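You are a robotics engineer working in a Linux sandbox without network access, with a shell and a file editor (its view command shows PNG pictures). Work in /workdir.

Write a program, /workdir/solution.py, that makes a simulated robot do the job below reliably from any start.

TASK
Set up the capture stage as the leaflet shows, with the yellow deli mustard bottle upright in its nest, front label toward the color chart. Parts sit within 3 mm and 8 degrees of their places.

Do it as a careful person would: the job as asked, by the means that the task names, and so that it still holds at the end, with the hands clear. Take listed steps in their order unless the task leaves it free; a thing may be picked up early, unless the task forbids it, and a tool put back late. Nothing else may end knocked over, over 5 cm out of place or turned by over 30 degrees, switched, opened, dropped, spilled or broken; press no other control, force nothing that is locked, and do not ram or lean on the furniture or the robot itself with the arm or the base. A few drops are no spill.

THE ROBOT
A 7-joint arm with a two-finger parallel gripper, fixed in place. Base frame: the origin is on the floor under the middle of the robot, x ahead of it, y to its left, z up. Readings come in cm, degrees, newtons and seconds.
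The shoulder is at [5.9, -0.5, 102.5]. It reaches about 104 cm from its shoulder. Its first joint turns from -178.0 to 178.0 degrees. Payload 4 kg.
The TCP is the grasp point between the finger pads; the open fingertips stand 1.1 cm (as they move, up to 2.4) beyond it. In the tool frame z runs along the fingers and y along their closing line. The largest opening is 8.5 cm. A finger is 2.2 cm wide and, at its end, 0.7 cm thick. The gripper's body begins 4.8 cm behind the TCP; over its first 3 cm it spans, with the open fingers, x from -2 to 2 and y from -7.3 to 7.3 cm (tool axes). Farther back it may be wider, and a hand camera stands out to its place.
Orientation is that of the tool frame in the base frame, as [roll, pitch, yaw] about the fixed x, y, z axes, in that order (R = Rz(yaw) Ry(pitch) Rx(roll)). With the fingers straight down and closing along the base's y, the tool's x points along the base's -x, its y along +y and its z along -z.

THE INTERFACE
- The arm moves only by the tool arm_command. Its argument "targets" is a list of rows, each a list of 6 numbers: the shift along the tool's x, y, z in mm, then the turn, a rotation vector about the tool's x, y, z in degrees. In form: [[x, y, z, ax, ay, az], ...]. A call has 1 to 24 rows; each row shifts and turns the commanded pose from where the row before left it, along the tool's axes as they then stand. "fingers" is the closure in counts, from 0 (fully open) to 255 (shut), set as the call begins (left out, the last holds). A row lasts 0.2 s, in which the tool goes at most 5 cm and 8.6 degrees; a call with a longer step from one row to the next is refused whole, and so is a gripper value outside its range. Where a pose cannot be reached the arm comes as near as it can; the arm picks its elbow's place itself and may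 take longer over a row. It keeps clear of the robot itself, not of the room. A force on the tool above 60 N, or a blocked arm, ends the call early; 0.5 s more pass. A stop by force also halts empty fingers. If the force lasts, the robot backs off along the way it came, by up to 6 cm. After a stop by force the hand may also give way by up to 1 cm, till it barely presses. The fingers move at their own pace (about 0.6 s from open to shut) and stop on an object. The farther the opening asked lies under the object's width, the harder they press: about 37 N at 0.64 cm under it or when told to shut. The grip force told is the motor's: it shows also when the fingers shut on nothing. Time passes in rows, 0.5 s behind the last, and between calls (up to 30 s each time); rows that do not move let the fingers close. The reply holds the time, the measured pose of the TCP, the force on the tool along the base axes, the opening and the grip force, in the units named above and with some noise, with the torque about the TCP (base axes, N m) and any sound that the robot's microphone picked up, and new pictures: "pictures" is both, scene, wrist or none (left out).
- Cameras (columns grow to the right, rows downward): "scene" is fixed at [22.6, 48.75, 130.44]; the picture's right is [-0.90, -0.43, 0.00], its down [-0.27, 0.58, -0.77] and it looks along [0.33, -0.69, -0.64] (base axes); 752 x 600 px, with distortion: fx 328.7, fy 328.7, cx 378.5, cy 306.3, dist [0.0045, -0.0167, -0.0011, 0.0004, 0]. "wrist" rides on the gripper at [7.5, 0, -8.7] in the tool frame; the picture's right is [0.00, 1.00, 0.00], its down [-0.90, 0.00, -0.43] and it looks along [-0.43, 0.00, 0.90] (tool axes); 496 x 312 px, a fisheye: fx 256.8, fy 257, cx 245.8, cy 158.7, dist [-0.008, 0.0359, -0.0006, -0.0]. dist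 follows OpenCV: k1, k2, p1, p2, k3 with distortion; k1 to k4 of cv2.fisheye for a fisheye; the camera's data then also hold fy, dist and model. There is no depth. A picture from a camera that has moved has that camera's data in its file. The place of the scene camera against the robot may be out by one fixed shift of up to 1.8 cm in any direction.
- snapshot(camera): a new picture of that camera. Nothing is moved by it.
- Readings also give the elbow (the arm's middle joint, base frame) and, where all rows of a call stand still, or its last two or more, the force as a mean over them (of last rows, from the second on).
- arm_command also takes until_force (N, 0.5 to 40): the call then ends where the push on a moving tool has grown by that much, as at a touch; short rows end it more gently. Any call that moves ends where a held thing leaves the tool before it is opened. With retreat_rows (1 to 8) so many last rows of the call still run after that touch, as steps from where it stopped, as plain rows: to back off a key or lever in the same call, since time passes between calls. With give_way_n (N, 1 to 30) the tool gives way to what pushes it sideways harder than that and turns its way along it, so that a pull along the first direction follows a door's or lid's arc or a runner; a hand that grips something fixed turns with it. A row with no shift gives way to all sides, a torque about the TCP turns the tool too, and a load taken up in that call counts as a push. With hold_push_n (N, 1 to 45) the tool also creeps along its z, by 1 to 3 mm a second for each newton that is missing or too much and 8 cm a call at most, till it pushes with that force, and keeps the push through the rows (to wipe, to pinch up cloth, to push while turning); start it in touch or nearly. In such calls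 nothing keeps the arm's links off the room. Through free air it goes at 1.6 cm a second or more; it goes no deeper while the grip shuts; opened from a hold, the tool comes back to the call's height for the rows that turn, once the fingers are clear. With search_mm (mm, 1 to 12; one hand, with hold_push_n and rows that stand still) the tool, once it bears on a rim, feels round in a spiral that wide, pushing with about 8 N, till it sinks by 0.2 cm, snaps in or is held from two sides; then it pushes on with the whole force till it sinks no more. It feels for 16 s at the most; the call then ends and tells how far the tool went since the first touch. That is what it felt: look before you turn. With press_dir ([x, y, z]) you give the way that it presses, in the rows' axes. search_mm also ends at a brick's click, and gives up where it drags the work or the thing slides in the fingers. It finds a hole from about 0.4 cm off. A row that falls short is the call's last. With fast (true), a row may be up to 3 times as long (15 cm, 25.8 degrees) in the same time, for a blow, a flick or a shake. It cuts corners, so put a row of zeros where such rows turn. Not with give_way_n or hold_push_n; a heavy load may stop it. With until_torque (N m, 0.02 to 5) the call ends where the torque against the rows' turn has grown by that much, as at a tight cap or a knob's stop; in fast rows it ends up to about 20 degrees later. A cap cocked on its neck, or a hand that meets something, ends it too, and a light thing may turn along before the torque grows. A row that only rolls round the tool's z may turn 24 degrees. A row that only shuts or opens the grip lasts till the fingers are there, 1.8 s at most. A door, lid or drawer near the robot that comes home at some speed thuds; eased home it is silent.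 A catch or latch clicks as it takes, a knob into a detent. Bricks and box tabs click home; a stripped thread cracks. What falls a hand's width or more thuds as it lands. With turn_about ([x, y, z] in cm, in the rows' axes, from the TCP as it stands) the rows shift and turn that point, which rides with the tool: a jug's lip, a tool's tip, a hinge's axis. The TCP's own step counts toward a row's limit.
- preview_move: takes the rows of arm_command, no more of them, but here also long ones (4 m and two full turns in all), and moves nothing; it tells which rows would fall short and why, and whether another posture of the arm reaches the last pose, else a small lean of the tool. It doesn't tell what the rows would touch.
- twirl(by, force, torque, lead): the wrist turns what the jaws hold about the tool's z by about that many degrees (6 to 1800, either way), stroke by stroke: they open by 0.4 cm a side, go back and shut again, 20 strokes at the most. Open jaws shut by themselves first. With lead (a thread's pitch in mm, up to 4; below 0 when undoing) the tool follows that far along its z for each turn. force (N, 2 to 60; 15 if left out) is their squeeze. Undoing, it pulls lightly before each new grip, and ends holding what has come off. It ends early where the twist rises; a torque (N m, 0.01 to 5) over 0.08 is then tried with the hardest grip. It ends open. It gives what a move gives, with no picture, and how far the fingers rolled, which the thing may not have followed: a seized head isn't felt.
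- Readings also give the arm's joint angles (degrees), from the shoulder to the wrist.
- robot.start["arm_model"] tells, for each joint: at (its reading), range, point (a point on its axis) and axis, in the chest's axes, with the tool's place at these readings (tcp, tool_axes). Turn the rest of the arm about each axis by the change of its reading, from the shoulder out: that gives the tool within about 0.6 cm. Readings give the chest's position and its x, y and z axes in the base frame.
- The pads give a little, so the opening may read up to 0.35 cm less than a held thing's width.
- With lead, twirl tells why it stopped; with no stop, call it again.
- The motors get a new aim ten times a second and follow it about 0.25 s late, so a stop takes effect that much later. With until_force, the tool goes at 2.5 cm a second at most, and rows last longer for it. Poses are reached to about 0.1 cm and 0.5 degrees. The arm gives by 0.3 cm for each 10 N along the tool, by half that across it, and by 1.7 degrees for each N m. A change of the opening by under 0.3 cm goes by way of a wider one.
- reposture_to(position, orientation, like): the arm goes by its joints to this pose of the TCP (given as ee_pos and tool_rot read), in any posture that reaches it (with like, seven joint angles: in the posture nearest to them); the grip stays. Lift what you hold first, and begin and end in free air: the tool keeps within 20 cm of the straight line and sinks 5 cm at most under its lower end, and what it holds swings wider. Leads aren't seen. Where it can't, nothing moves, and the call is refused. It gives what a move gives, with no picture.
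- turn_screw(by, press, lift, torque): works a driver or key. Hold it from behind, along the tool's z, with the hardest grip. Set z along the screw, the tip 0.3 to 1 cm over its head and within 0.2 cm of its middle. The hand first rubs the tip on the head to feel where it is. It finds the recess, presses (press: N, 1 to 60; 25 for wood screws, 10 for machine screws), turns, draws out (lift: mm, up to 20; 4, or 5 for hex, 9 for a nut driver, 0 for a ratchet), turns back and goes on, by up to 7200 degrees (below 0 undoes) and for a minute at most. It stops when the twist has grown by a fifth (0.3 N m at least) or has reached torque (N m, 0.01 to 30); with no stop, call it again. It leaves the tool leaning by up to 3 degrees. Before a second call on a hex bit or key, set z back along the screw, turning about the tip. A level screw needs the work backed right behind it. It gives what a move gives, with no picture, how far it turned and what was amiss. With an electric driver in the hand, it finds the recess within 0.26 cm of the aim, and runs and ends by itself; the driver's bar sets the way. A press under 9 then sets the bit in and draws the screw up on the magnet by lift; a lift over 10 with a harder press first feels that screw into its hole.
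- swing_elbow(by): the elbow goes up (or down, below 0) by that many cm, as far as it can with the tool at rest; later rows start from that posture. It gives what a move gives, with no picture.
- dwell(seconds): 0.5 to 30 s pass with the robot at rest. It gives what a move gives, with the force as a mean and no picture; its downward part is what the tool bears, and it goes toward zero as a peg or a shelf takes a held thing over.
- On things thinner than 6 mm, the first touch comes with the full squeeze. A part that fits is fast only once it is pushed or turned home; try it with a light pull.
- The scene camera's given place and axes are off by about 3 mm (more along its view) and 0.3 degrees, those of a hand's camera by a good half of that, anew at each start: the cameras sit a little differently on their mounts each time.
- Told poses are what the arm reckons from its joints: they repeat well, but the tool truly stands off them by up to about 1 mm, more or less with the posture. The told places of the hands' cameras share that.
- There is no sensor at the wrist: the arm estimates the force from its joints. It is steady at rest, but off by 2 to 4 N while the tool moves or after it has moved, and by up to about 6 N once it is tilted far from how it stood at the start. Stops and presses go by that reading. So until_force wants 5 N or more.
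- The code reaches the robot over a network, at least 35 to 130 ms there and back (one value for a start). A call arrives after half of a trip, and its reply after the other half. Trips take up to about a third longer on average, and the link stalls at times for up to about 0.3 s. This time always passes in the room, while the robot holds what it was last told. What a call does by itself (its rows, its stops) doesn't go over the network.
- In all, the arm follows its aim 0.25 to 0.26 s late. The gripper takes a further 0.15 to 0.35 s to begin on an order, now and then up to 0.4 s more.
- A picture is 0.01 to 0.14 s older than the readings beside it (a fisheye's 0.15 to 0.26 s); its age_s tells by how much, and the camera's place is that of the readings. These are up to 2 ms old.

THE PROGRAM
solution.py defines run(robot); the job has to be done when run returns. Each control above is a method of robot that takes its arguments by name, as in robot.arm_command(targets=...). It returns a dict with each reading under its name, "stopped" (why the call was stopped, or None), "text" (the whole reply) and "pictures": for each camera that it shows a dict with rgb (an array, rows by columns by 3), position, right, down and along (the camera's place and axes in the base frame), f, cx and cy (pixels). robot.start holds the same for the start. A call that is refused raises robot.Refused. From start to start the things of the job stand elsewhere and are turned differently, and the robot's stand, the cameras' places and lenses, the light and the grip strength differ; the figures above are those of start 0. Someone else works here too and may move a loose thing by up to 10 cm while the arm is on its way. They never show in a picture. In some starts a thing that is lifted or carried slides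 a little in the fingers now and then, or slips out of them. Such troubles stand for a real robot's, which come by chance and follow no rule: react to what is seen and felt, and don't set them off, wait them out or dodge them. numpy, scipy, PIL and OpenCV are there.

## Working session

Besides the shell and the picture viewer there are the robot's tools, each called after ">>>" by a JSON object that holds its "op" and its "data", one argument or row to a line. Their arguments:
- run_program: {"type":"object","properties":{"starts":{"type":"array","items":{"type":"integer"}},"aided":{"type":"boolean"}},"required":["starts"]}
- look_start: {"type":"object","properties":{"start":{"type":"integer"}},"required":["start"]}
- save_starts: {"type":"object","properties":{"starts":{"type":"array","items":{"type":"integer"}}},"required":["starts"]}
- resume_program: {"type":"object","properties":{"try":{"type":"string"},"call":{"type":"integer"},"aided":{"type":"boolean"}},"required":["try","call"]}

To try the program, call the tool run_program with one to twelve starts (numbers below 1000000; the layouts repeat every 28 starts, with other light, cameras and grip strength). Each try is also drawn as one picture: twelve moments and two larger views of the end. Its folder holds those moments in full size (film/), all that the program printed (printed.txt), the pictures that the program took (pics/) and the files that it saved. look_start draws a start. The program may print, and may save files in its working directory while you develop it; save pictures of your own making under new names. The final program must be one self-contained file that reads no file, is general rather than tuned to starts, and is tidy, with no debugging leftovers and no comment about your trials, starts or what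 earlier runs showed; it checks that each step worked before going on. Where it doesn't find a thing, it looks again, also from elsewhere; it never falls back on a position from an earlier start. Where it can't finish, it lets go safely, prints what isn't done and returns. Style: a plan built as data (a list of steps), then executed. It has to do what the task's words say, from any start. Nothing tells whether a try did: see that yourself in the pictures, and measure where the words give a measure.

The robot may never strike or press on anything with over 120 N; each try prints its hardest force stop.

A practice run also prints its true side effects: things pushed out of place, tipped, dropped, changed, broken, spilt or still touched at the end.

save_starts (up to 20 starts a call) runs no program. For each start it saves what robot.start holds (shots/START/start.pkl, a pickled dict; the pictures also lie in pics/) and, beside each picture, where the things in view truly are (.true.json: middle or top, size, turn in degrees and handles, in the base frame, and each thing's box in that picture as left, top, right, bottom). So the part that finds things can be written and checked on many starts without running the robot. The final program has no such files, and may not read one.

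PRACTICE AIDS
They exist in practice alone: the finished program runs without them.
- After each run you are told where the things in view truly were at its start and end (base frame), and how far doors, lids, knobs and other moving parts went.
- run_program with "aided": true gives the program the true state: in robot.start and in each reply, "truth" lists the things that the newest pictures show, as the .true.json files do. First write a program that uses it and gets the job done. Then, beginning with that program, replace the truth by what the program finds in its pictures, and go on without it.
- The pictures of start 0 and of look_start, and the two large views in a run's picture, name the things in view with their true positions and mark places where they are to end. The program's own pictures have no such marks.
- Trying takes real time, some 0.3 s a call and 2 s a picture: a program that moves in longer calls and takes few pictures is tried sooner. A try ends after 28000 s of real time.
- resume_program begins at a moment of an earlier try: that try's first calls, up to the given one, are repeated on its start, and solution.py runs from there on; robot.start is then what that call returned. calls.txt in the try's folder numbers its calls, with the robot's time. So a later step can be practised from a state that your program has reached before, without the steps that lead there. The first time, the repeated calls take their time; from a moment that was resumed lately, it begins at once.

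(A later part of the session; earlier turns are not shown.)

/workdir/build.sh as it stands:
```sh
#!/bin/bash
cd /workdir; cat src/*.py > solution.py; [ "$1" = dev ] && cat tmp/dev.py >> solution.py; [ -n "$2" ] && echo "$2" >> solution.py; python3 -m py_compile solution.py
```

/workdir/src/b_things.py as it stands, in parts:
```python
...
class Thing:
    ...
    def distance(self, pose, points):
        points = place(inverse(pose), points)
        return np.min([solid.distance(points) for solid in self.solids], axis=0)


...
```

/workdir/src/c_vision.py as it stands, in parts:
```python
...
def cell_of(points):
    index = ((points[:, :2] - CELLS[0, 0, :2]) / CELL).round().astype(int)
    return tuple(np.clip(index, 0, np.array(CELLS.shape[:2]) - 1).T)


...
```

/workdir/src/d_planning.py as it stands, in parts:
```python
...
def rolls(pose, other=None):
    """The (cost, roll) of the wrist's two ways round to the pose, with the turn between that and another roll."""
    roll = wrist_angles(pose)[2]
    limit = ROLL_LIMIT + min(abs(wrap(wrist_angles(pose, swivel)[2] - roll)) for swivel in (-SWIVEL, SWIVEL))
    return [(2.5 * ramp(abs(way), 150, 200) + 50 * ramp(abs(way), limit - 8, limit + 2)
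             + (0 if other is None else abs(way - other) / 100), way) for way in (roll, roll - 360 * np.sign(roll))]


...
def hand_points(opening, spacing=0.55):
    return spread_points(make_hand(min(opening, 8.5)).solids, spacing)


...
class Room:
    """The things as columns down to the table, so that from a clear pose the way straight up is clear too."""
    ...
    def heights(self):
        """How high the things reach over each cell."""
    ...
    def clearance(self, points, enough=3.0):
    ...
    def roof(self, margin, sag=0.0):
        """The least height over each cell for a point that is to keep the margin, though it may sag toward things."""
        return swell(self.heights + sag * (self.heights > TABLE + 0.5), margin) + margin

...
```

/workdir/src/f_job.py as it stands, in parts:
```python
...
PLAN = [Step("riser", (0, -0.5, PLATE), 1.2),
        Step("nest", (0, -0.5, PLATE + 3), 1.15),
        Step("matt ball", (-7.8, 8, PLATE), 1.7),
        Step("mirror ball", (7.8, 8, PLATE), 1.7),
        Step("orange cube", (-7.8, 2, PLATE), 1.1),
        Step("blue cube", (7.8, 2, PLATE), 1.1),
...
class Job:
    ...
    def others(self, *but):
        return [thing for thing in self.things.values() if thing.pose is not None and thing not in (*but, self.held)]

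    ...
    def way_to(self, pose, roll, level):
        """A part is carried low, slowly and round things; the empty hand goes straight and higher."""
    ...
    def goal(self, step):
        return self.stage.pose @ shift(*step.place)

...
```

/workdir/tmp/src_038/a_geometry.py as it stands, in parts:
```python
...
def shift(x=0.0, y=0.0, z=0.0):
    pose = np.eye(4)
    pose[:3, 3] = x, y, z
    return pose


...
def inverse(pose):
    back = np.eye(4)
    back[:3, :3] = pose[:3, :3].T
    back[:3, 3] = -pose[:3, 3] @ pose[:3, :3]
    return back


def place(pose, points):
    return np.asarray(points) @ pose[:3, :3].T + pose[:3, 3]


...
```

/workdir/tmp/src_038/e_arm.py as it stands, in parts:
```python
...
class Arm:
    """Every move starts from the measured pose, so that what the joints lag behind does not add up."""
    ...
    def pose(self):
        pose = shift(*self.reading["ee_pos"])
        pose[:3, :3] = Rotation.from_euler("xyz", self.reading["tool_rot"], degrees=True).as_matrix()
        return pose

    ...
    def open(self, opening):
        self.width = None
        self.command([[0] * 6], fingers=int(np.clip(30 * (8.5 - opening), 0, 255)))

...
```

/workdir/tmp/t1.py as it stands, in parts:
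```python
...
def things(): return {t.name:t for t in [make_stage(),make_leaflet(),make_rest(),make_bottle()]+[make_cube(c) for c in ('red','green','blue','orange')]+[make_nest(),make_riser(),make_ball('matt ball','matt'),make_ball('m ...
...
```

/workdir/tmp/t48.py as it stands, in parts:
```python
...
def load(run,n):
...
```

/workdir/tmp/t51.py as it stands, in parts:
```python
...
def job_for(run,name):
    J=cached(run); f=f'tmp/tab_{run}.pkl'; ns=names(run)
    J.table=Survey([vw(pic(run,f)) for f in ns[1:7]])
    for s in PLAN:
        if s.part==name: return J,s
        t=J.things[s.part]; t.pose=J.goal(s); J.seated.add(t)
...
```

```bash
cd /workdir && cat tmp/routes.sh && V=1 bash tmp/routes.sh 2>&1 | tail -40; cat src/e_arm.py
```

```text
export OMP_NUM_THREADS=1 OPENBLAS_NUM_THREADS=1; (timeout 570 python3 tmp/t61.py 0 & timeout 570 python3 tmp/t61.py 1; wait)
python3 - <<'E'
import pickle,numpy as np
np.set_printoptions(precision=3,suppress=True)
A=[pickle.load(open(f'tmp/routes{K}.pkl','rb')) for K in (0,1)]; tot=0
for k in A[0][0]:
    v=np.array(A[0][0][k]+A[1][0][k]); print(k.ljust(12),len(v),'rows, mean h, max h, risk sum, risk mean, min edge',v.mean(0)); tot+=v.mean(0)[3]
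print('total',tot,'clearance',np.percentile(A[0][1]+A[1][1],[0,5,50]))
E
028_start103 green cube 0.62 25 33 nest 0.5 [ 1.22 -4.31 -2.02] ends 3.0 2.01
030_start111 blue cube 0.5 7 20 nest 0.44 [ 8.64 -0.99 -8.01] ends 2.94 2.26
031_start119 blue cube 0.55 12 27 nest 0.51 [ 8.8   0.08 -8.07] ends 2.61 2.16
030_start108 blue cube 0.47 6 21 nest 0.47 [ 8.51  0.49 -8.07] ends 3.0 2.06
030_start108 green cube 0.66 17 25 nest 0.66 [ 1.4  -4.52 -2.23] ends 3.0 1.92
030_start108 red cube 0.79 9 13 nest 0.79 [ 1.22  4.31 -2.02] ends 3.0 1.92
032_start126 orange cube 0.78 10 18 nest 0.78 [0.85 1.63 2.37] ends 2.42 2.48
riser        28 rows, mean h, max h, risk sum, risk mean, min edge [23.393  4.242  5.818  0.31   0.016 11.179]
nest         28 rows, mean h, max h, risk sum, risk mean, min edge [16.143  6.051  8.206  0.511  0.031 10.286]
matt ball    28 rows, mean h, max h, risk sum, risk mean, min edge [27.286  3.026  5.92   0.135  0.005 16.527]
mirror ball  26 rows, mean h, max h, risk sum, risk mean, min edge [18.962  3.186  5.873  0.116  0.005 15.16 ]
blue cube    27 rows, mean h, max h, risk sum, risk mean, min edge [28.963  6.02  10.584  1.396  0.049  7.444]
green cube   28 rows, mean h, max h, risk sum, risk mean, min edge [23.571  4.128  5.857  0.87   0.037  7.946]
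red cube     28 rows, mean h, max h, risk sum, risk mean, min edge [15.643  3.45   5.361  0.84   0.046  6.518]
bottle       27 rows, mean h, max h, risk sum, risk mean, min edge [22.333  7.303 10.346  0.794  0.038 18.29 ]
chart        28 rows, mean h, max h, risk sum, risk mean, min edge [25.464  4.001  8.04   1.176  0.047  7.182]
orange cube  24 rows, mean h, max h, risk sum, risk mean, min edge [20.25   6.804 11.164  1.097  0.053  9.062]
total 7.243036173553121 clearance [0.475 1.124 2.756]


# ---------------------------------------------------------------- the arm

class Trouble(Exception):
    """Something did not go as planned."""


class FellShort(Trouble):
    """The arm did not get to a pose."""


class Arm:
    """Every move starts from the measured pose, so that what the joints lag behind does not add up."""

    def __init__(self, robot):
        self.robot, self.reading = robot, robot.start
        self.width = None                          # of what the fingers hold

    @property
    def pose(self):
        pose = shift(*self.reading["ee_pos"])
        pose[:3, :3] = Rotation.from_euler("xyz", self.reading["tool_rot"], degrees=True).as_matrix()
        return pose

    @property
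    def opening(self):
        return self.reading["opening"]

    @property
    def roll(self):
        """The wrist's roll as it would be with the elbow straight up, counted on past half a turn."""
        joint = self.reading["joint angles"][6]
        return joint + wrap(wrist_angles(self.pose)[2] - joint)

    def command(self, rows, **options):
        self.reading = self.robot.arm_command(targets=[[float(value) for value in row] for row in rows], **options)
        if self.width and self.opening < max(self.width - 0.7, self.width / 2):
            self.width = None
            raise Trouble("it slipped out of the grip")

    def follow(self, poses, **options):
        """Moves through the poses. False if a touch ended the move."""
        steps = [inverse(a) @ b for a, b in zip([self.pose, *poses], poses)]
        rows = [[*step[:3, 3] * 10, *turn_of(step)] for step in steps]
        for first in range(0, len(rows), 24):
            self.command(rows[first:first + 24], **options)
            if self.reading["stopped"]:
                return False
            left = inverse(self.pose) @ poses[:first + 24][-1]
            if np.linalg.norm(left[:3, 3]) > 2 or np.linalg.norm(turn_of(left)) > 6:
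                raise FellShort("the arm fell short of its pose")
        return True

    def sweep(self, poses):
        """A move through free air, slowing down at its end."""
        poses = [pose for a, b in zip([self.pose, *poses], poses) for pose in line(a, b, 4.5)]
        if not self.follow([*poses, poses[-1]]):
            raise Trouble(f"the arm was stopped ({self.reading['stopped']})")

    def go(self, pose, step=3.0):
        self.sweep([within_reach(pose) for pose in line(self.pose, pose, step)])

    def feel(self, pose, step, force=9):
        """A slow, straight move that ends at a touch. True if there was none."""
        return self.follow(line(self.pose, pose, step), until_force=force)

    def open(self, opening):
        self.width = None
        self.command([[0] * 6], fingers=int(np.clip(30 * (8.5 - opening), 0, 255)))

    def close(self):
        self.command([[0] * 6], fingers=255)
        self.command([[0] * 6])

    def picture(self):
        self.command([[0] * 6], pictures="wrist")
        return self.reading["pictures"]["wrist"]

    def swing(self, pose, roll):
        """How far the hand must spin on its way to the pose, for the wrist to end at this roll."""
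        swing = wrap(spin_and_lean(pose)[0] - spin_and_lean(self.pose)[0])
        plain_roll = self.roll + swing - wrap(heading(to_wrist(pose)) - heading(to_wrist(self.pose)))
        return swing + 360 * round((roll - plain_roll) / 360)

    def is_awkward(self):
        _, shoulder, swivel, _, twist, bend, _ = self.reading["joint angles"]
        return shoulder < -25 or abs(swivel) > 45 or abs(twist) > 110 or bend < 0

    def straighten(self, pose):
        """Takes the pose, high above the table, with the elbow straight up."""
        _, bend, roll = wrist_angles(pose)
        self.reading = self.robot.reposture_to(
            position=pose[:3, 3].tolist(),
            orientation=Rotation.from_matrix(pose[:3, :3]).as_euler("xyz", degrees=True).tolist(),
            like=[float(heading(to_wrist(pose))), 5.0, 0.0, 100.0, 0.0, float(bend), float(roll)])
```

```bash
cd /workdir && cat tmp/t61.py; grep -n "^CELL\|^CELLS\|def cell_of" -A2 src/*.py | head -30; sed -n 270,368p src/f_job.py
```

```text
# carry routes on all layouts: drop heights and nearness to the edge
exec(open('tmp/t51.py').read().split("if __name__=='__main__' and")[0])
import collections
out=collections.defaultdict(list); K=int(sys.argv[1]); clear=[]
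for run in (CLEAN[:28]+['039_start152'])[K::2]:
    J,_=job_for(run,'riser'); edge=ndimage.distance_transform_edt(J.table.table_top)*CELL; J.find=lambda p: None
    if any(t.pose is None for t in J.things.values()): continue
    for step in PLAN:
        t=J.things[step.part]; f=f'tmp/mv_{run}_{step.part}.pkl'
        if not os.path.exists(f):
            try: who,m,final=J.next_move(step); pickle.dump((who is t and final,m.grip,m.width,m.roll,m.goal),open(f,'wb'))
            except Trouble: pickle.dump((False,0,0,0,0),open(f,'wb'))
        ok,grip,width,roll,mg=pickle.load(open(f,'rb'))
        if ok:
            class A: pose=shift(z=2.2)@t.pose@grip; opening=width; swing=Arm.swing
            A.roll=roll; J.arm=A(); J.held=t; J.grip=grip; goal=shift(z=step.depth+2.5)@mg@grip
            way=J.way_to(goal,min(rolls(goal,roll))[1],False); room=Room(J.others()); H=room.heights
            full=line(A.pose,way[0],2)+way+line(way[-1],goal,2)
            P=[p@inverse(grip) for p in full]; c=np.array([place(p,t.middle) for p in P]); low=np.array([place(p,t.corners)[:,2].min() for p in P])-TABLE
            uneven=swell(H,2)[cell_of(c)]-TABLE>0.5; e=edge[cell_of(c)]+1
            risk=np.exp(-e/((0.35+0.3*uneven)*low+0.7))
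            out[step.part].append((len(full),low.mean(),low.max(),risk.sum(),risk.mean(),e.min()))
            clear.append(min(room.clearance(place(p,hand_points(round(width,1)))) for p in way[1:-1]))
            if clear[-1]<0.8 and os.environ.get('V'):
                k=1+int(np.argmin([room.clearance(place(p,hand_points(round(width,1)))) for p in way[1:-1]])); q=place(way[k],hand_points(round(width,1)))
                o=min(J.others(),key=lambda o:Room([o]).clearance(q)); d=o.distance(o.pose,q); print(run,step.part,round(clear[-1],2),k,len(way),o.name,round(d.min(),2),hand_points(round(width,1))[d.argmin()],'ends',round(room.clearance(place(way[0],hand_points(round(width,1)))),2),round(room.clearance(place(way[-1],hand_points(round(width,1)))),2))
            J.held=None
        t.pose=J.goal(step); J.seated.add(t)
pickle.dump((dict(out),clear),open(f'tmp/routes{K}.pkl','wb'))
src/c_vision.py:13:CELL = 0.5
src/c_vision.py-14-PROP = 0.8                                         # a part this near to another thing may rest on it
src/c_vision.py-15-FREE = np.array([1.5, 1.5, 1.5, 20, 20, 20])       # the play of a pose that nothing is known of, in cm and degrees
--
src/c_vision.py:22:CELLS = cells_of(WORK_AREA)
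src/c_vision.py-23-
src/c_vision.py-24-
src/c_vision.py:25:def cell_of(points):
src/c_vision.py-26-    index = ((points[:, :2] - CELLS[0, 0, :2]) / CELL).round().astype(int)
src/c_vision.py-27-    return tuple(np.clip(index, 0, np.array(CELLS.shape[:2]) - 1).T)
    def inspect(self, part):
        """Looks from three sides at where the part is thought to be, and at its neighbours. True if it is there."""
        views = []
        for _ in range(3):
            views.append(self.look_at_part(part, part.pose, views))
        if not self.confirm(part, views):
            return False
        for other in self.loose_parts(part):
            if sum(view.sees(place(other.pose, other.corners), self.others(other)).all() for view in views) > 1:
                self.confirm(other, views)
        return True

    def find(self, part):
        """Looks for a part that is not where it was thought to be: first round that place, then all over the table."""
        tried = []
        for rounds_left in (3, 2, 1, 0):
            if part.pose is not None and self.inspect(part):
                self.vain_searches = 0
                return
            part.pose = None
            if rounds_left:
                survey = Survey(self.look_round(), self.table)
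                survey.rule_out(tried)
                self.search(part, survey, FAINT)
                tried += [] if part.pose is None else [place(part.pose, part.middle)]
        self.vain_searches += 1
        raise Trouble("it is not to be seen")

    def read_prints(self, part):
        """Looks from more sides till it is clear which way the part faces, or leaves that till it is placed."""
        views = []
        while not is_read(part.prints, part.lead) and len(views) < 3:
            views.append(self.look_at_part(part, part.pose, views))
            if not self.confirm(part, views):
                return self.find(part)

    def measure_grip(self, view):
        """Measures how the part sits in the fingers: as before, sunk a little, or slid and swung between the pads."""
        part, hand = self.held, self.arm.pose
        before, pads, finds = hand @ inverse(self.grip), hand @ shift(z=1), []

        def attempt(pose, across, along, swing, reaches, doubt):
            play = np.array([across, 0.1, along, min(swing, part.sway), swing, max(swing, 2)])
            pose = fit(part, pose, [view], [], play, pads, reaches)
            slid = np.linalg.norm((inverse(pads) @ pose @ inverse(before) @ pads)[:3, 3])
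            swung = gap(part, pose, before)[1]
            doubt += slid / 25 + min(swung / 120, 0.05 + swung / 600)
            finds.append((edge_votes(part, pose, view, [])[1], colour_vote(part, pose, [view], []), doubt, pose))

        def likeliest():
            enough = 0.8 * max(find[1] for find in finds) + 1e-6
            return max(finds, key=lambda find: (find[0] * min(find[1] / enough, 1) - find[2]).sum())

        if self.grip is not self.first_grip:
            attempt(before, 0, 0, 0, (), 0.41)
        attempt(before, 0.3, 0.01, 1, (5, 3, 2, 1.5), 0.45)
        attempt(shift(z=-0.3) @ before, 0.3, 0.2, 4, (6, 4, 2.5, 1.5), 0.48)
        votes, colour, doubt, pose = likeliest()
        if votes.sum() < 0.8 * (len(votes) + 3) or colour < 0.6:
            as_taken = inverse(pads) @ hand @ inverse(self.first_grip)
            for slide in SLIDES + ROLLS * (not part.symmetry):
                attempt(pads @ slide @ as_taken, 1, 1, 6, (10, 7, 4, 2.5, 1.5), 0.52)
            votes, _, doubt, pose = likeliest()
        if votes.sum() <= min(doubt, 0.52) * len(votes):
            raise Trouble("it does not sit in the fingers as it should")
        self.grip, view.covers[-1] = inverse(pose) @ hand, (part, pose)

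    def move_stage(self, pose):
        """Notes the stage's pose; the parts on it go with it."""
        for part in self.seated:
            part.pose = pose @ inverse(self.stage.pose) @ part.pose
        self.stage.pose = pose

    def measure_stage(self, views):
        stage, others = self.stage, self.others(self.stage)
        pose = fit(stage, stage.pose, views, others, np.array([0.2, 0.2, 0.02, 0, 0, 1]), reaches=(6, 4, 2.5, 1.5))
        votes = np.concatenate([edge_votes(stage, pose, view, others)[1] for view in views])
        if votes.sum() < (STILL_THERE if gap(stage, pose, stage.pose)[0] < 0.3 else FOUND) * len(votes):
            raise Trouble("the stage is not where it was")
        self.move_stage(pose)

    def sits(self, step, views):
        """Whether the views show the step's part in its place, and facing the right way."""
        part, goal = self.things[step.part], self.goal(step)
        others, play = self.others(part), np.array([0.5, 0.5, 0.01, 0, 0, 5 if part.symmetry else 0])
        pose = fit(part, goal, views, others, play, reaches=(5, 3, 2, 1.5))
        faced, lead = facing(part, pose, views, others, min(part.lead, SURE)) if part.prints else (pose, 0)
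        apart, turned = gap(part, faced, goal)
        return (apart < 0.3 and turned < 7 and is_read(part.prints, lead)
                and likeness(part, pose, views, others) > STILL_THERE)

    def more_looks(self, step):
        """Sets of views of the step's place: from more and more sides, then from where its part was seen to sit."""
        part, views = self.things[step.part], []
        for _ in range(3):
            views.append(self.look_at_part(part, self.goal(step), views))
            self.measure_stage(views)
            yield views
        lookout = self.lookouts.pop(part, None)
```

```bash
cd /workdir && cat > tmp/t62.py <<'E'
exec(open('tmp/t51.py').read().split("if __name__=='__main__' and")[0])
run='030_start108'
J,_=job_for(run,'riser'); J.find=lambda p: None
for step in PLAN:
    t=J.things[step.part]; f=f'tmp/mv_{run}_{step.part}.pkl'
    ok,grip,width,roll,mg=pickle.load(open(f,'rb'))
    if ok and step.part in('blue cube','green cube'):
        class A: pose=shift(z=2.2)@t.pose@grip; opening=width; swing=Arm.swing
        A.roll=roll; J.arm=A(); J.held=t; J.grip=grip; goal=shift(z=step.depth+2.5)@mg@grip
        way=J.way_to(goal,min(rolls(goal,roll))[1],False); room=Room(J.others()); roof=room.roof(1.3)
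        for k,p in enumerate(way):
            q=place(p,hand_points(round(width,1))); q1=place(p,hand_points(round(width,1),1.0))
            c=room.clearance(q)
            if c<1.2:
                o=J.things['nest']; d=o.distance(o.pose,q); w=q[d.argmin()]
                print(step.part,k,round(c,2),round(room.clearance(q1),2),'roof slack',(q[:,2]-roof[cell_of(q)]).min().round(2),(q1[:,2]-roof[cell_of(q1)]).min().round(2),w.round(2),place(inverse(o.pose),w).round(2),roof[cell_of(w[None])],room.heights[cell_of(w[None])], np.linalg.norm(q1-w,axis=1).min().round(2),len(q),len(q1))
        J.held=None
    t.pose=J.goal(step); J.seated.add(t)
E
python3 tmp/t62.py; grep -n "def make_hand" -A32 src/b_things.py; grep -n "def surface" -A22 src/a_geometry.py
```

```text
blue cube 4 0.79 1.02 roof slack 0.59 0.51 [60.41 14.2  83.9 ] [-5.29 -1.86  5.51] [82.8] [80.] 0.48 2733 924
blue cube 5 0.59 0.54 roof slack 0.0 0.0 [61.07 14.3  83.16] [-5.39 -1.2   4.76] [82.8] [80.] 0.21 2733 924
blue cube 6 0.47 0.58 roof slack 0.0 0.0 [59.41 12.81 83.04] [-3.89 -2.84  4.65] [82.8] [81.5] 0.27 2733 924
blue cube 12 0.96 0.96 roof slack 1.52 1.52 [59.26 13.75 84.32] [-4.82 -3.01  5.92] [82.8] [80.] 0.0 2733 924
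blue cube 18 1.14 1.31 roof slack 1.52 1.52 [61.32  3.01 84.32] [ 5.9  -0.86  5.93] [82.8] [75.4] 0.0 2733 924
green cube 17 0.66 0.66 roof slack 0.7 0.68 [58.85 12.65 83.87] [-3.72 -3.4   5.48] [82.8] [75.4] 0.0 2733 924
green cube 18 0.84 1.01 roof slack 0.54 1.08 [58.37 12.26 84.  ] [-3.32 -3.88  5.6 ] [82.8] [75.4] 0.35 2733 924
214:def make_hand(opening, with_camera=True):
215-    """The gripper and the wrist behind it, in the tool frame."""
216-    inward, drop = (8.5 - opening) / 2, finger_drop(opening)
217-    solids = [box((-3, 3), (-3.75, 3.75), (-10, -7.5)), box((-1.5, 1.5), (-2, 2), (-7.5, -4.9)),
218-              lathe([(3.8, -9.9), (4.6, -17), (4.6, -26)]), lathe([(4.6, -26), (7, -29), (7, -36)]),
219-              box((-5.4, -3.2), (-1.7, 1.7), (-12, -8.3)),
220-              box((3.5, 7.3), (-4.5, 4.5), (-16.5, -13.5))]
221-    if with_camera:
222-        solids.append(Solid([*place(LENS, patch((-1.4, 1.4), (-1.4, 1.4), (-2.6, 0.1), 2)), (3.7, 0, -12.5)]))
223-    for side in (-1, 1):
224-        def link(half, outline):
225-            return Solid([(x, side * y, z) for x in (-half, half) for y, z in outline])
226-        pad, joint = opening / 2, (6.82 - inward, drop - 4.0)
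227-        solids += [link(1.1, [(pad, drop + 1.1), (pad + 0.75, drop + 1.1), (pad + 1.3, drop + 0.45),
228-                              (pad + 1.3, drop - 2.64), (pad, drop - 2.64)]),
229-                   link(1.95, [(0.8, -7.4), (1.8, -8.2), (pad + 1.35, drop - 3.6), (pad + 1.2, drop - 2.8),
230-                               (pad + 0.3, drop - 2.8)]),
231-                   link(1.4, [(pad + 1.3, drop - 1.8), (joint[0] + 0.45, joint[1] + 0.5),
232-                              (joint[0] + 0.65, joint[1] - 0.2), (6.85 - 0.2 * inward, 0.5 * inward - 9), (3, -9),
233-                              (pad + 0.8, drop - 3.3)])]
234-    return Thing("hand", solids)
235-
236-
237-def finger_drop(opening):
238-    """How far the fingers advance as they close."""
239-    return np.sqrt(5.75 ** 2 - (opening / 2 - 0.55) ** 2) - 4.4
240-
241-
242-DOWN = turn(x=180)
243-LENS = shift(7.53, 0, -8.65) @ turn(y=-25.5) @ turn(z=90)
126:    def surface(self, spacing):
127-        """Points spread over the faces, with their normals."""
128-        a, b, c = self.triangles.transpose(1, 0, 2)
129-        area = np.cumsum(np.linalg.norm(np.cross(b - a, c - a), axis=1) / 2)
130-        count = max(4, int(area[-1] / spacing ** 2))
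131-        k = np.arange(count) + 0.5
132-        face = np.searchsorted(area, k * area[-1] / count)
133-        u, v = (k * 0.7548777 % 1)[:, None], (k * 0.5698403 % 1)[:, None]
134-        u, v = np.where(u + v > 1, 1 - u, u), np.where(u + v > 1, 1 - v, v)
135-        return a[face] + u * (b - a)[face] + v * (c - a)[face], self.normals[face]
136-
137-
138-def box(xs, ys, zs, **look):
139-    return Solid(list(itertools.product(xs, ys, zs)), **look)
140-
141-
142-def ring(a, b, z, power=2.0, sides=24):
143-    """A level superellipse with the half axes a and b."""
144-    angle = (np.arange(sides) + 0.5) * 2 * np.pi / sides
145-    c, s = np.cos(angle), np.sin(angle)
146-    scale = (abs(c) ** power + abs(s) ** power) ** (-1 / power)
147-    return np.c_[a * scale * c, b * scale * s, np.full(sides, z)]
148-
```

```bash
cd /workdir && ./build.sh && awk 'length>120' solution.py | wc -l && python3 -m pyflakes solution.py 2>&1 | head; python3 -c "import solution" && cp solution.py tmp/solution_040.py && cp -r src tmp/src_040 && diff tmp/solution_038.py solution.py; python3 -c "
for n in (163,164,166,167,168,169,170,171,180,183): print(n,n%28)"
```

```text
0
python3.13: No module named pyflakes
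248c248
<     solids = [square(10, (0, PLATE), colour="black"), square(0.9, (PLATE, PLATE + 1.2), (0, -0.5))]
---
>     solids = [square(10, (0, PLATE), colour="slate"), square(0.9, (PLATE, PLATE + 1.2), (0, -0.5))]
515c515
<                        top=np.maximum(table, untinted))
---
>                        slate=(plain + table) * ramp(light, -0.3, -0.55), top=np.maximum(table, untinted))
547c547
<             expected.append(self.colour(deck.solids[0].colour.replace("black", "dark")))
---
>             expected.append(self.colour(deck.solids[0].colour.replace("slate", "dark")))
622c622,623
<             found.setdefault(solid.colour, []).append(np.hstack(solid.surface(min(solid.radius / 4, thing.radius / 6))))
---
>             spacing = 1.0 if thing.deck else min(solid.radius / 4, thing.radius / 6)
>             found.setdefault(solid.colour, []).append(np.hstack(solid.surface(spacing)))
794c795
<                 group = group[::len(group) // 50 + 1]
---
>                 group = group[::len(group) // (300 if thing.deck else 50) + 1]
1070c1071,1072
<             levels, roof = CELLS[cells] @ planes[:, :3].T + planes[:, 3], planes[:, 2] > 0
---
>             levels = CELLS[cells] @ planes[:, :3].T + planes[:, 3] - 0.75 * CELL * np.hypot(*planes[:, :2].T)
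>             roof = planes[:, 2] > 0
1072c1074
<             heights[cells] = np.maximum(heights[cells], tops * (levels[..., ~roof].max(axis=-1) < 0.75 * CELL))
---
>             heights[cells] = np.maximum(heights[cells], tops * (levels[..., ~roof].max(axis=-1) < 0))
1105,1106c1107,1113
<     def flight(self, start, end, swing, points, track, centre, margin, lowest, step, level):
<         """Poses from above start to above end, as low as keeps the hand's `points` a margin off everything.
---
>     def roof(self, margin, sag=0.0):
>         """The least height over each cell for a point that is to keep the margin, though it may sag toward things."""
>         return swell(self.heights + sag * (self.heights > TABLE + 0.5), margin) + margin
> 
>     @staticmethod
>     def flight(start, end, swing, bodies, track, centre, lowest, step, level):
>         """Poses from above start to above end, as low as keeps each of the (points, roof) `bodies` over its roof.
1112d1118
<         roof = swell(self.heights + SAG * (self.heights > TABLE + 0.5), margin + 0.5) + margin
1124,1125c1130,1131
<             above = place(pose, points)
<             return shift(z=max((roof[cell_of(above)] - above[:, 2]).max(), 0)) @ pose
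---
>             placed = ((place(pose, points), roof) for points, roof in bodies)
>             return shift(z=max(0, *((roof[cell_of(points)] - points[:, 2]).max() for points, roof in placed))) @ pose
1447c1453
<             return room.flight(start, pose, swing, points, track, np.zeros(3), 2.5, lowest, 3.3, level)
---
>             return room.flight(start, pose, swing, [(points, room.roof(3.0))], track, np.zeros(3), lowest, 3.3, level)
1455c1461,1462
<         return room.flight(start, pose, swing, np.vstack([points, load]), track, centre, 1.5, lowest, 2.0, level)
---
>         bodies = [(points, room.roof(1.3)), (load, room.roof(1.4, SAG))]
>         return room.flight(start, pose, swing, bodies, track, centre, lowest, 2.0, level)
1584a1592,1593
>         if not self.seated:
>             self.search(stage, survey)
163 23
164 24
166 26
167 27
168 0
169 1
170 2
171 3
180 12
183 15
```

>>> {"op": "run_program", "data": {
  "starts": [180,183,163,164,166,167,168,169]
}}

```text
start 180: the program ran to its end; ended at 945 s after 518 calls; force stops 0; side effects: none; picture: runs/040_start180/film.png
truly, at the start (base frame, cm): capture stage middle [51.7, 23.1, 75.6], turned -86.0 degrees; riser block middle [73.1, -6.3, 76.0], turned 17.0 degrees; bottle nest middle [47.4, 1.8, 75.5], turned -62.0 degrees; deli mustard bottle middle [55.1, 39.4, 83.7], turned -167.0 degrees; red marker cube middle [43.9, 56.1, 75.5], turned -12.0 degrees; green marker cube middle [44.3, 43.7, 75.5], turned 96.0 degrees; blue marker cube middle [46.4, 63.3, 75.5], turned 42.0 degrees; orange marker cube middle [42.2, 49.9, 75.5], turned 81.0 degrees; matt reference ball middle [57.1, -3.3, 79.8], turned 59.0 degrees; mirror reference ball middle [41.1, -13.3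, 78.9], turned 23.0 degrees; color chart middle [59.2, 4.2, 77.4], turned -91.0 degrees; plywood parts rest middle [59.1, -1.8, 75.0], turned -91.0 degrees
truly, at the end (base frame, cm): capture stage middle [51.7, 23.1, 75.6], turned -86.0 degrees; bottle nest middle [51.1, 23.2, 79.9], turned -86.0 degrees; deli mustard bottle middle [51.2, 23.1, 89.3], turned -86.0 degrees; red marker cube middle [43.3, 30.3, 76.9], turned -86.0 degrees; green marker cube middle [44.5, 14.7, 76.9], turned 95.0 degrees; blue marker cube middle [54.3, 15.6, 76.9], turned 4.0 degrees; orange marker cube middle [53.1, 31.1, 76.9], turned 4.0 degrees; matt reference ball middle [59.0, 31.5, 80.3], turned 23.0 degrees; mirror reference ball middle [60.2, 15.9, 80.3], turned 57.0 degrees; color chart middle [43.9, 22.6, 77.9], turned -86.0 degrees; plywood parts rest middle [59.1, -1.8, 75.0], turned -91.0 degrees; capture stage leaflet middle [86.0, 26.6, 87.3], turned -92.0 degrees
matt ball: it slipped out of the grip
matt ball: it slipped out of the grip
bottle: it slipped out of the grip
bottle: it slipped out of the grip
chart: it slipped out of the grip
The stage is set up.

start 183: the program ran to its end; ended at 514 s after 285 calls; force stops 0; side effects: none; picture: runs/040_start183/film.png
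truly, at the start (base frame, cm): capture stage middle [60.1, 27.3, 75.6], turned -93.0 degrees; riser block middle [44.5, 21.9, 76.0], turned 105.0 degrees; bottle nest middle [49.6, 2.8, 75.5], turned 34.0 degrees; deli mustard bottle middle [64.5, 46.7, 83.7], turned 127.0 degrees; red marker cube middle [45.0, 54.8, 75.5], turned -116.0 degrees; green marker cube middle [46.6, 66.3, 75.5], turned 109.0 degrees; blue marker cube middle [46.1, 40.4, 75.5], turned 20.0 degrees; orange marker cube middle [51.1, 48.9, 75.5], turned 98.0 degrees; matt reference ball middle [66.4, -16.6, 78.9], turned 31.0 degrees; mirror reference ball middle [75.6, 18.5, 78.9], turned 54.0 degrees; color chart middle [63.0, 9.0, 77.4], turned -90.0 degrees; plywood parts rest middle [63.0, 3.0, 75.0], turned -90.0 degrees
truly, at the end (base frame, cm): capture stage middle [60.1, 27.3, 75.6], turned -93.0 degrees; riser block middle [59.6, 27.3, 77.4], turned 87.0 degrees; bottle nest middle [59.6, 27.3, 79.9], turned 87.0 degrees; deli mustard bottle middle [59.5, 27.4, 89.3], turned -93.0 degrees; red marker cube middle [52.7, 35.4, 76.9], turned 177.0 degrees; green marker cube middle [51.9, 19.8, 76.9], turned 87.0 degrees; blue marker cube middle [61.7, 19.4, 76.9], turned -3.0 degrees; orange marker cube middle [62.4, 35.0, 76.9], turned 87.0 degrees; matt reference ball middle [68.5, 34.7, 80.3], turned 73.0 degrees; mirror reference ball middle [67.6, 19.1, 80.3], turned 52.0 degrees; color chart middle [52.2, 27.6, 77.9], turned -93.0 degrees; plywood parts rest middle [63.0, 3.0, 75.0], turned -90.0 degrees; capture stage leaflet middle [91.1, 25.6, 87.3], turned -92.0 degrees
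The stage is set up.

start 163: the program ran to its end; ended at 519 s after 288 calls; force stops 0; side effects: none; picture: runs/040_start163/film.png
truly, at the start (base frame, cm): capture stage middle [63.7, 9.2, 75.6], turned -93.0 degrees; riser block middle [54.0, -31.1, 76.0], turned -84.0 degrees; bottle nest middle [54.2, -9.5, 75.5], turned -110.0 degrees; deli mustard bottle middle [69.2, 28.3, 83.7], turned 61.0 degrees; red marker cube middle [58.3, 40.8, 75.5], turned 163.0 degrees; green marker cube middle [63.9, 47.8, 75.5], turned -72.0 degrees; blue marker cube middle [48.8, 11.8, 75.5], turned 166.0 degrees; orange marker cube middle [49.9, 24.6, 75.5], turned -61.0 degrees; matt reference ball middle [55.5, -23.8, 78.9], turned 113.0 degrees; mirror reference ball middle [79.7, -9.6, 78.9], turned 23.0 degrees; color chart middle [66.6, -13.1, 77.4], turned -90.0 degrees; small marker board middle [71.3, 34.6, 74.2], turned -95.0 degrees
truly, at the end (base frame, cm): capture stage middle [63.7, 9.2, 75.6], turned -93.0 degrees; riser block middle [63.2, 9.2, 77.4], turned -3.0 degrees; bottle nest middle [63.2, 9.2, 79.9], turned -93.0 degrees; deli mustard bottle middle [63.1, 9.1, 89.3], turned -93.0 degrees; red marker cube middle [56.3, 17.3, 76.9], turned 87.0 degrees; green marker cube middle [55.5, 1.8, 76.9], turned -3.0 degrees; blue marker cube middle [65.3, 1.3, 76.9], turned 87.0 degrees; orange marker cube middle [66.0, 16.9, 76.9], turned -93.0 degrees; matt reference ball middle [72.1, 16.6, 80.3], turned 155.0 degrees; mirror reference ball middle [71.3, 1.0, 80.3], turned 35.0 degrees; color chart middle [55.9, 9.5, 77.9], turned -92.0 degrees; plywood parts rest middle [66.6, -19.1, 75.0], turned -90.0 degrees
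The stage is set up.

start 164: the program ran to its end; ended at 479 s after 272 calls; force stops 0; side effects: none; picture: runs/040_start164/film.png
truly, at the start (base frame, cm): capture stage middle [62.8, 8.9, 75.6], turned -91.0 degrees; riser block middle [51.3, -35.7, 76.0], turned 140.0 degrees; bottle nest middle [55.2, -10.6, 75.5], turned 73.0 degrees; deli mustard bottle middle [74.5, 35.6, 83.7], turned -1.0 degrees; red marker cube middle [48.8, 0.4, 75.5], turned -88.0 degrees; green marker cube middle [59.5, 47.2, 75.5], turned -94.0 degrees; blue marker cube middle [47.7, 33.1, 75.5], turned -156.0 degrees; orange marker cube middle [58.3, 28.9, 75.5], turned 90.0 degrees; matt reference ball middle [75.1, -17.9, 78.9], turned 156.0 degrees; mirror reference ball middle [60.8, -22.9, 78.9], turned -132.0 degrees; color chart middle [68.0, -11.0, 77.4], turned -90.0 degrees; small marker board middle [73.0, 35.7, 74.2], turned -96.0 degrees
truly, at the end (base frame, cm): capture stage middle [62.8, 8.9, 75.6], turned -91.0 degrees; riser block middle [62.3, 8.9, 77.4], turned 179.0 degrees; bottle nest middle [62.2, 8.8, 79.9], turned 89.0 degrees; deli mustard bottle middle [62.2, 8.8, 89.3], turned -91.0 degrees; red marker cube middle [55.0, 16.8, 76.9], turned -1.0 degrees; green marker cube middle [54.9, 1.2, 76.9], turned -91.0 degrees; blue marker cube middle [64.7, 1.1, 76.9], turned 179.0 degrees; orange marker cube middle [64.8, 16.6, 76.9], turned 90.0 degrees; matt reference ball middle [70.8, 16.7, 80.3], turned -175.0 degrees; mirror reference ball middle [70.7, 1.1, 80.3], turned -103.0 degrees; color chart middle [54.9, 9.0, 77.9], turned -91.0 degrees; plywood parts rest middle [68.0, -17.0, 75.0], turned -90.0 degrees
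The stage is set up.

start 166: the program ran to its end; ended at 449 s after 276 calls; force stops 0; side effects: none; picture: runs/040_start166/film.png
truly, at the start (base frame, cm): capture stage middle [61.1, 17.6, 75.6], turned -83.0 degrees; riser block middle [56.9, -23.1, 76.0], turned -61.0 degrees; bottle nest middle [48.0, -5.4, 75.5], turned -94.0 degrees; deli mustard bottle middle [63.8, 35.7, 83.7], turned -121.0 degrees; red marker cube middle [47.6, 48.9, 75.5], turned -27.0 degrees; green marker cube middle [44.7, 26.6, 75.5], turned 71.0 degrees; blue marker cube middle [48.0, 64.1, 75.5], turned 115.0 degrees; orange marker cube middle [51.3, 32.6, 75.5], turned -107.0 degrees; matt reference ball middle [72.6, 2.7, 78.9], turned -87.0 degrees; mirror reference ball middle [78.8, -11.4, 78.9], turned 177.0 degrees; color chart middle [65.2, -0.8, 77.4], turned -91.0 degrees; plywood parts rest middle [65.1, -6.8, 75.0], turned -91.0 degrees
truly, at the end (base frame, cm): capture stage middle [61.1, 17.6, 75.6], turned -83.0 degrees; riser block middle [60.7, 17.5, 77.4], turned 7.0 degrees; bottle nest middle [60.7, 17.6, 79.9], turned -83.0 degrees; deli mustard bottle middle [60.7, 17.7, 89.3], turned -83.0 degrees; red marker cube middle [52.5, 24.5, 76.9], turned -84.0 degrees; green marker cube middle [54.2, 9.0, 76.9], turned 7.0 degrees; blue marker cube middle [64.0, 10.1, 76.9], turned 96.0 degrees; orange marker cube middle [62.2, 25.6, 76.9], turned -174.0 degrees; matt reference ball middle [68.1, 26.3, 80.3], turned -65.0 degrees; mirror reference ball middle [70.0, 10.8, 80.3], turned -161.0 degrees; color chart middle [53.4, 16.7, 77.9], turned -83.0 degrees; plywood parts rest middle [65.1, -6.8, 75.0], turned -91.0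 degrees; capture stage leaflet middle [93.3, 14.7, 87.3], turned -82.0 degrees
The stage is set up.

start 167: the program ran to its end; ended at 577 s after 317 calls; force stops 0; side effects: none; picture: runs/040_start167/film.png
truly, at the start (base frame, cm): capture stage middle [53.3, 16.0, 75.6], turned -89.0 degrees; riser block middle [43.0, -24.5, 76.0], turned 38.0 degrees; bottle nest middle [40.2, -2.9, 75.5], turned -94.0 degrees; deli mustard bottle middle [60.4, 40.1, 83.7], turned -75.0 degrees; red marker cube middle [41.4, 50.3, 75.5], turned 37.0 degrees; green marker cube middle [40.9, 39.2, 75.5], turned -15.0 degrees; blue marker cube middle [37.7, 29.1, 75.5], turned -43.0 degrees; orange marker cube middle [52.9, 63.3, 75.5], turned -176.0 degrees; matt reference ball middle [68.7, -9.5, 78.9], turned 65.0 degrees; mirror reference ball middle [37.9, 7.0, 78.9], turned -3.0 degrees; color chart middle [55.5, -0.9, 77.4], turned -85.0 degrees; plywood parts rest middle [56.0, -6.9, 75.0], turned -85.0 degrees
truly, at the end (base frame, cm): capture stage middle [53.3, 16.0, 75.6], turned -89.0 degrees; riser block middle [52.8, 16.1, 77.4], turned 91.0 degrees; bottle nest middle [52.9, 16.1, 79.9], turned -89.0 degrees; deli mustard bottle middle [52.9, 16.0, 89.3], turned -89.0 degrees; red marker cube middle [45.5, 23.8, 76.9], turned 1.0 degrees; green marker cube middle [45.7, 8.2, 76.9], turned -89.0 degrees; blue marker cube middle [55.4, 8.3, 76.9], turned -178.0 degrees; orange marker cube middle [55.2, 23.8, 76.9], turned 91.0 degrees; matt reference ball middle [61.3, 24.0, 80.3], turned 96.0 degrees; mirror reference ball middle [61.4, 8.3, 80.3], turned -2.0 degrees; color chart middle [45.5, 16.0, 77.9], turned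 -89.0 degrees; plywood parts rest middle [56.0, -6.9, 75.0], turned -85.0 degrees; capture stage leaflet middle [88.6, 21.5, 87.3], turned -88.0 degrees
The stage is set up.

start 168: the program ran to its end; ended at 482 s after 279 calls; force stops 0; side effects: none; picture: runs/040_start168/film.png
truly, at the start (base frame, cm): capture stage middle [60.0, 11.0, 75.6], turned -88.0 degrees; riser block middle [47.7, -22.8, 76.0], turned 38.0 degrees; bottle nest middle [47.5, -7.9, 75.5], turned -130.0 degrees; deli mustard bottle middle [67.5, 32.7, 83.7], turned -144.0 degrees; red marker cube middle [48.0, 33.0, 75.5], turned 170.0 degrees; green marker cube middle [49.8, 47.1, 75.5], turned 83.0 degrees; blue marker cube middle [48.2, 39.9, 75.5], turned -145.0 degrees; orange marker cube middle [52.1, 27.6, 75.5], turned 80.0 degrees; matt reference ball middle [80.9, -18.0, 78.9], turned 122.0 degrees; mirror reference ball middle [44.8, 14.2, 78.9], turned -104.0 degrees; color chart middle [63.7, -7.4, 77.4], turned -92.0 degrees; plywood parts rest middle [63.5, -13.4, 75.0], turned -92.0 degrees
truly, at the end (base frame, cm): capture stage middle [60.0, 11.0, 75.6], turned -88.0 degrees; riser block middle [59.6, 11.0, 77.4], turned 92.0 degrees; bottle nest middle [59.5, 11.0, 79.9], turned -88.0 degrees; deli mustard bottle middle [59.6, 11.1, 89.3], turned -87.0 degrees; red marker cube middle [52.0, 18.5, 76.9], turned -177.0 degrees; green marker cube middle [52.6, 2.8, 76.9], turned 2.0 degrees; blue marker cube middle [62.4, 3.2, 76.9], turned -177.0 degrees; orange marker cube middle [61.8, 18.8, 76.9], turned 2.0 degrees; matt reference ball middle [67.8, 19.1, 80.3], turned 155.0 degrees; mirror reference ball middle [68.3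, 3.5, 80.3], turned -117.0 degrees; color chart middle [52.2, 10.7, 77.9], turned -88.0 degrees; plywood parts rest middle [63.5, -13.4, 75.0], turned -92.0 degrees; capture stage leaflet middle [92.7, 8.4, 87.3], turned -87.0 degrees
The stage is set up.

start 169: the program ran to its end; ended at 547 s after 301 calls; force stops 0; side effects: none; picture: runs/040_start169/film.png
truly, at the start (base frame, cm): capture stage middle [62.6, 22.7, 75.6], turned -97.0 degrees; riser block middle [43.7, 13.0, 76.0], turned 146.0 degrees; bottle nest middle [52.6, -0.8, 75.5], turned -80.0 degrees; deli mustard bottle middle [65.3, 48.8, 83.7], turned -61.0 degrees; red marker cube middle [42.8, 36.2, 75.5], turned -175.0 degrees; green marker cube middle [44.4, 54.5, 75.5], turned -35.0 degrees; blue marker cube middle [42.6, 47.3, 75.5], turned -97.0 degrees; orange marker cube middle [49.3, 40.1, 75.5], turned 131.0 degrees; matt reference ball middle [48.1, -10.8, 78.9], turned -9.0 degrees; mirror reference ball middle [58.9, -16.8, 78.9], turned -34.0 degrees; color chart middle [63.9, -0.6, 77.4], turned -76.0 degrees; plywood parts rest middle [65.4, -6.5, 75.0], turned -76.0 degrees
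truly, at the end (base frame, cm): capture stage middle [62.6, 22.7, 75.6], turned -97.0 degrees; riser block middle [62.1, 22.7, 77.4], turned 173.0 degrees; bottle nest middle [62.1, 22.7, 79.9], turned -97.0 degrees; deli mustard bottle middle [62.2, 22.7, 89.3], turned -97.0 degrees; red marker cube middle [55.9, 31.4, 76.9], turned 173.0 degrees; green marker cube middle [53.9, 15.9, 76.9], turned -97.0 degrees; blue marker cube middle [63.6, 14.7, 76.9], turned 173.0 degrees; orange marker cube middle [65.5, 30.1, 76.9], turned 173.0 degrees; matt reference ball middle [71.5, 29.4, 80.3], turned 28.0 degrees; mirror reference ball middle [69.6, 13.9, 80.3], turned -12.0 degrees; color chart middle [54.9, 23.6, 77.9], turned -97.0 degrees; plywood parts rest middle [65.4, -6.5, 75.0], turned -76.0 degrees; capture stage leaflet middle [92.7, 17.6, 87.3], turned -102.0 degrees
The stage is set up.
```

```bash
cd /workdir && cat tmp/judge2.py; python3 tmp/judge2.py <<'E'
180 51.7 23.1 -86 - - - 51.1 23.2 -86 51.2 23.1 -86 43.3 30.3 -86 44.5 14.7 95 54.3 15.6 4 53.1 31.1 4 59.0 31.5 60.2 15.9 43.9 22.6 -86
183 60.1 27.3 -93 59.6 27.3 87 59.6 27.3 87 59.5 27.4 -93 52.7 35.4 177 51.9 19.8 87 61.7 19.4 -3 62.4 35.0 87 68.5 34.7 67.6 19.1 52.2 27.6 -93
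163 63.7 9.2 -93 63.2 9.2 -3 63.2 9.2 -93 63.1 9.1 -93 56.3 17.3 87 55.5 1.8 -3 65.3 1.3 87 66.0 16.9 -93 72.1 16.6 71.3 1.0 55.9 9.5 -92
164 62.8 8.9 -91 62.3 8.9 179 62.2 8.8 89 62.2 8.8 -91 55.0 16.8 -1 54.9 1.2 -91 64.7 1.1 179 64.8 16.6 90 70.8 16.7 70.7 1.1 54.9 9.0 -91
166 61.1 17.6 -83 60.7 17.5 7 60.7 17.6 -83 60.7 17.7 -83 52.5 24.5 -84 54.2 9.0 7 64.0 10.1 96 62.2 25.6 -174 68.1 26.3 70.0 10.8 53.4 16.7 -83
167 53.3 16.0 -89 52.8 16.1 91 52.9 16.1 -89 52.9 16.0 -89 45.5 23.8 1 45.7 8.2 -89 55.4 8.3 -178 55.2 23.8 91 61.3 24.0 61.4 8.3 45.5 16.0 -89
168 60.0 11.0 -88 59.6 11.0 92 59.5 11.0 -88 59.6 11.1 -87 52.0 18.5 -177 52.6 2.8 2 62.4 3.2 -177 61.8 18.8 2 67.8 19.1 68.3 3.5 52.2 10.7 -88
169 62.6 22.7 -97 62.1 22.7 173 62.1 22.7 -97 62.2 22.7 -97 55.9 31.4 173 53.9 15.9 -97 63.6 14.7 173 65.5 30.1 173 71.5 29.4 69.6 13.9 54.9 23.6 -97
E
```

```text
# lines: start, then x y yaw of stage riser nest bottle red green blue orange, x y of matt mirror, x y yaw of chart ('- - -' when not listed)
import sys,numpy as np
G=[('riser',0,-.5,90),('nest',0,-.5,180),('bottle',0,-.5,360),('red',-7.8,-7.8,90),('green',7.8,-7.8,90),('blue',7.8,2,90),('orange',-7.8,2,90),('matt',-7.8,8,0),('mirror',7.8,8,0),('chart',0,-7.8,360)]
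for l in sys.stdin:
    n,*v=l.split(); v=[np.nan if x=='-' else float(x) for x in v]; c,y=np.array(v[:2]),v[2]; v=v[3:]; a=np.radians(y); Rm=np.array([[np.cos(a),np.sin(a)],[-np.sin(a),np.cos(a)]]); E=[]
    for k,gx,gy,per in G:
        p,v=v[:3 if per else 2],v[3 if per else 2:]; E.append((np.linalg.norm(Rm@(p[:2]-c)-[gx,gy]),abs((p[2]-y+per/2)%per-per/2) if per else 0))
    E=np.array(E); print(n,f'{np.nanmax(E[:,0])*10:.1f} mm ({G[np.nanargmax(E[:,0])][0]}) {np.nanmax(E[:,1]):.0f} deg; unlisted:',[g[0] for g,e in zip(G,E) if np.isnan(e[0])])
180 1.7 mm (nest) 1 deg; unlisted: ['riser']
183 1.5 mm (chart) 0 deg; unlisted: []
163 1.6 mm (bottle) 1 deg; unlisted: []
164 2.0 mm (matt) 1 deg; unlisted: []
166 1.9 mm (bottle) 1 deg; unlisted: []
167 1.9 mm (red) 1 deg; unlisted: []
168 1.8 mm (green) 1 deg; unlisted: []
169 1.1 mm (bottle) 0 deg; unlisted: []
```

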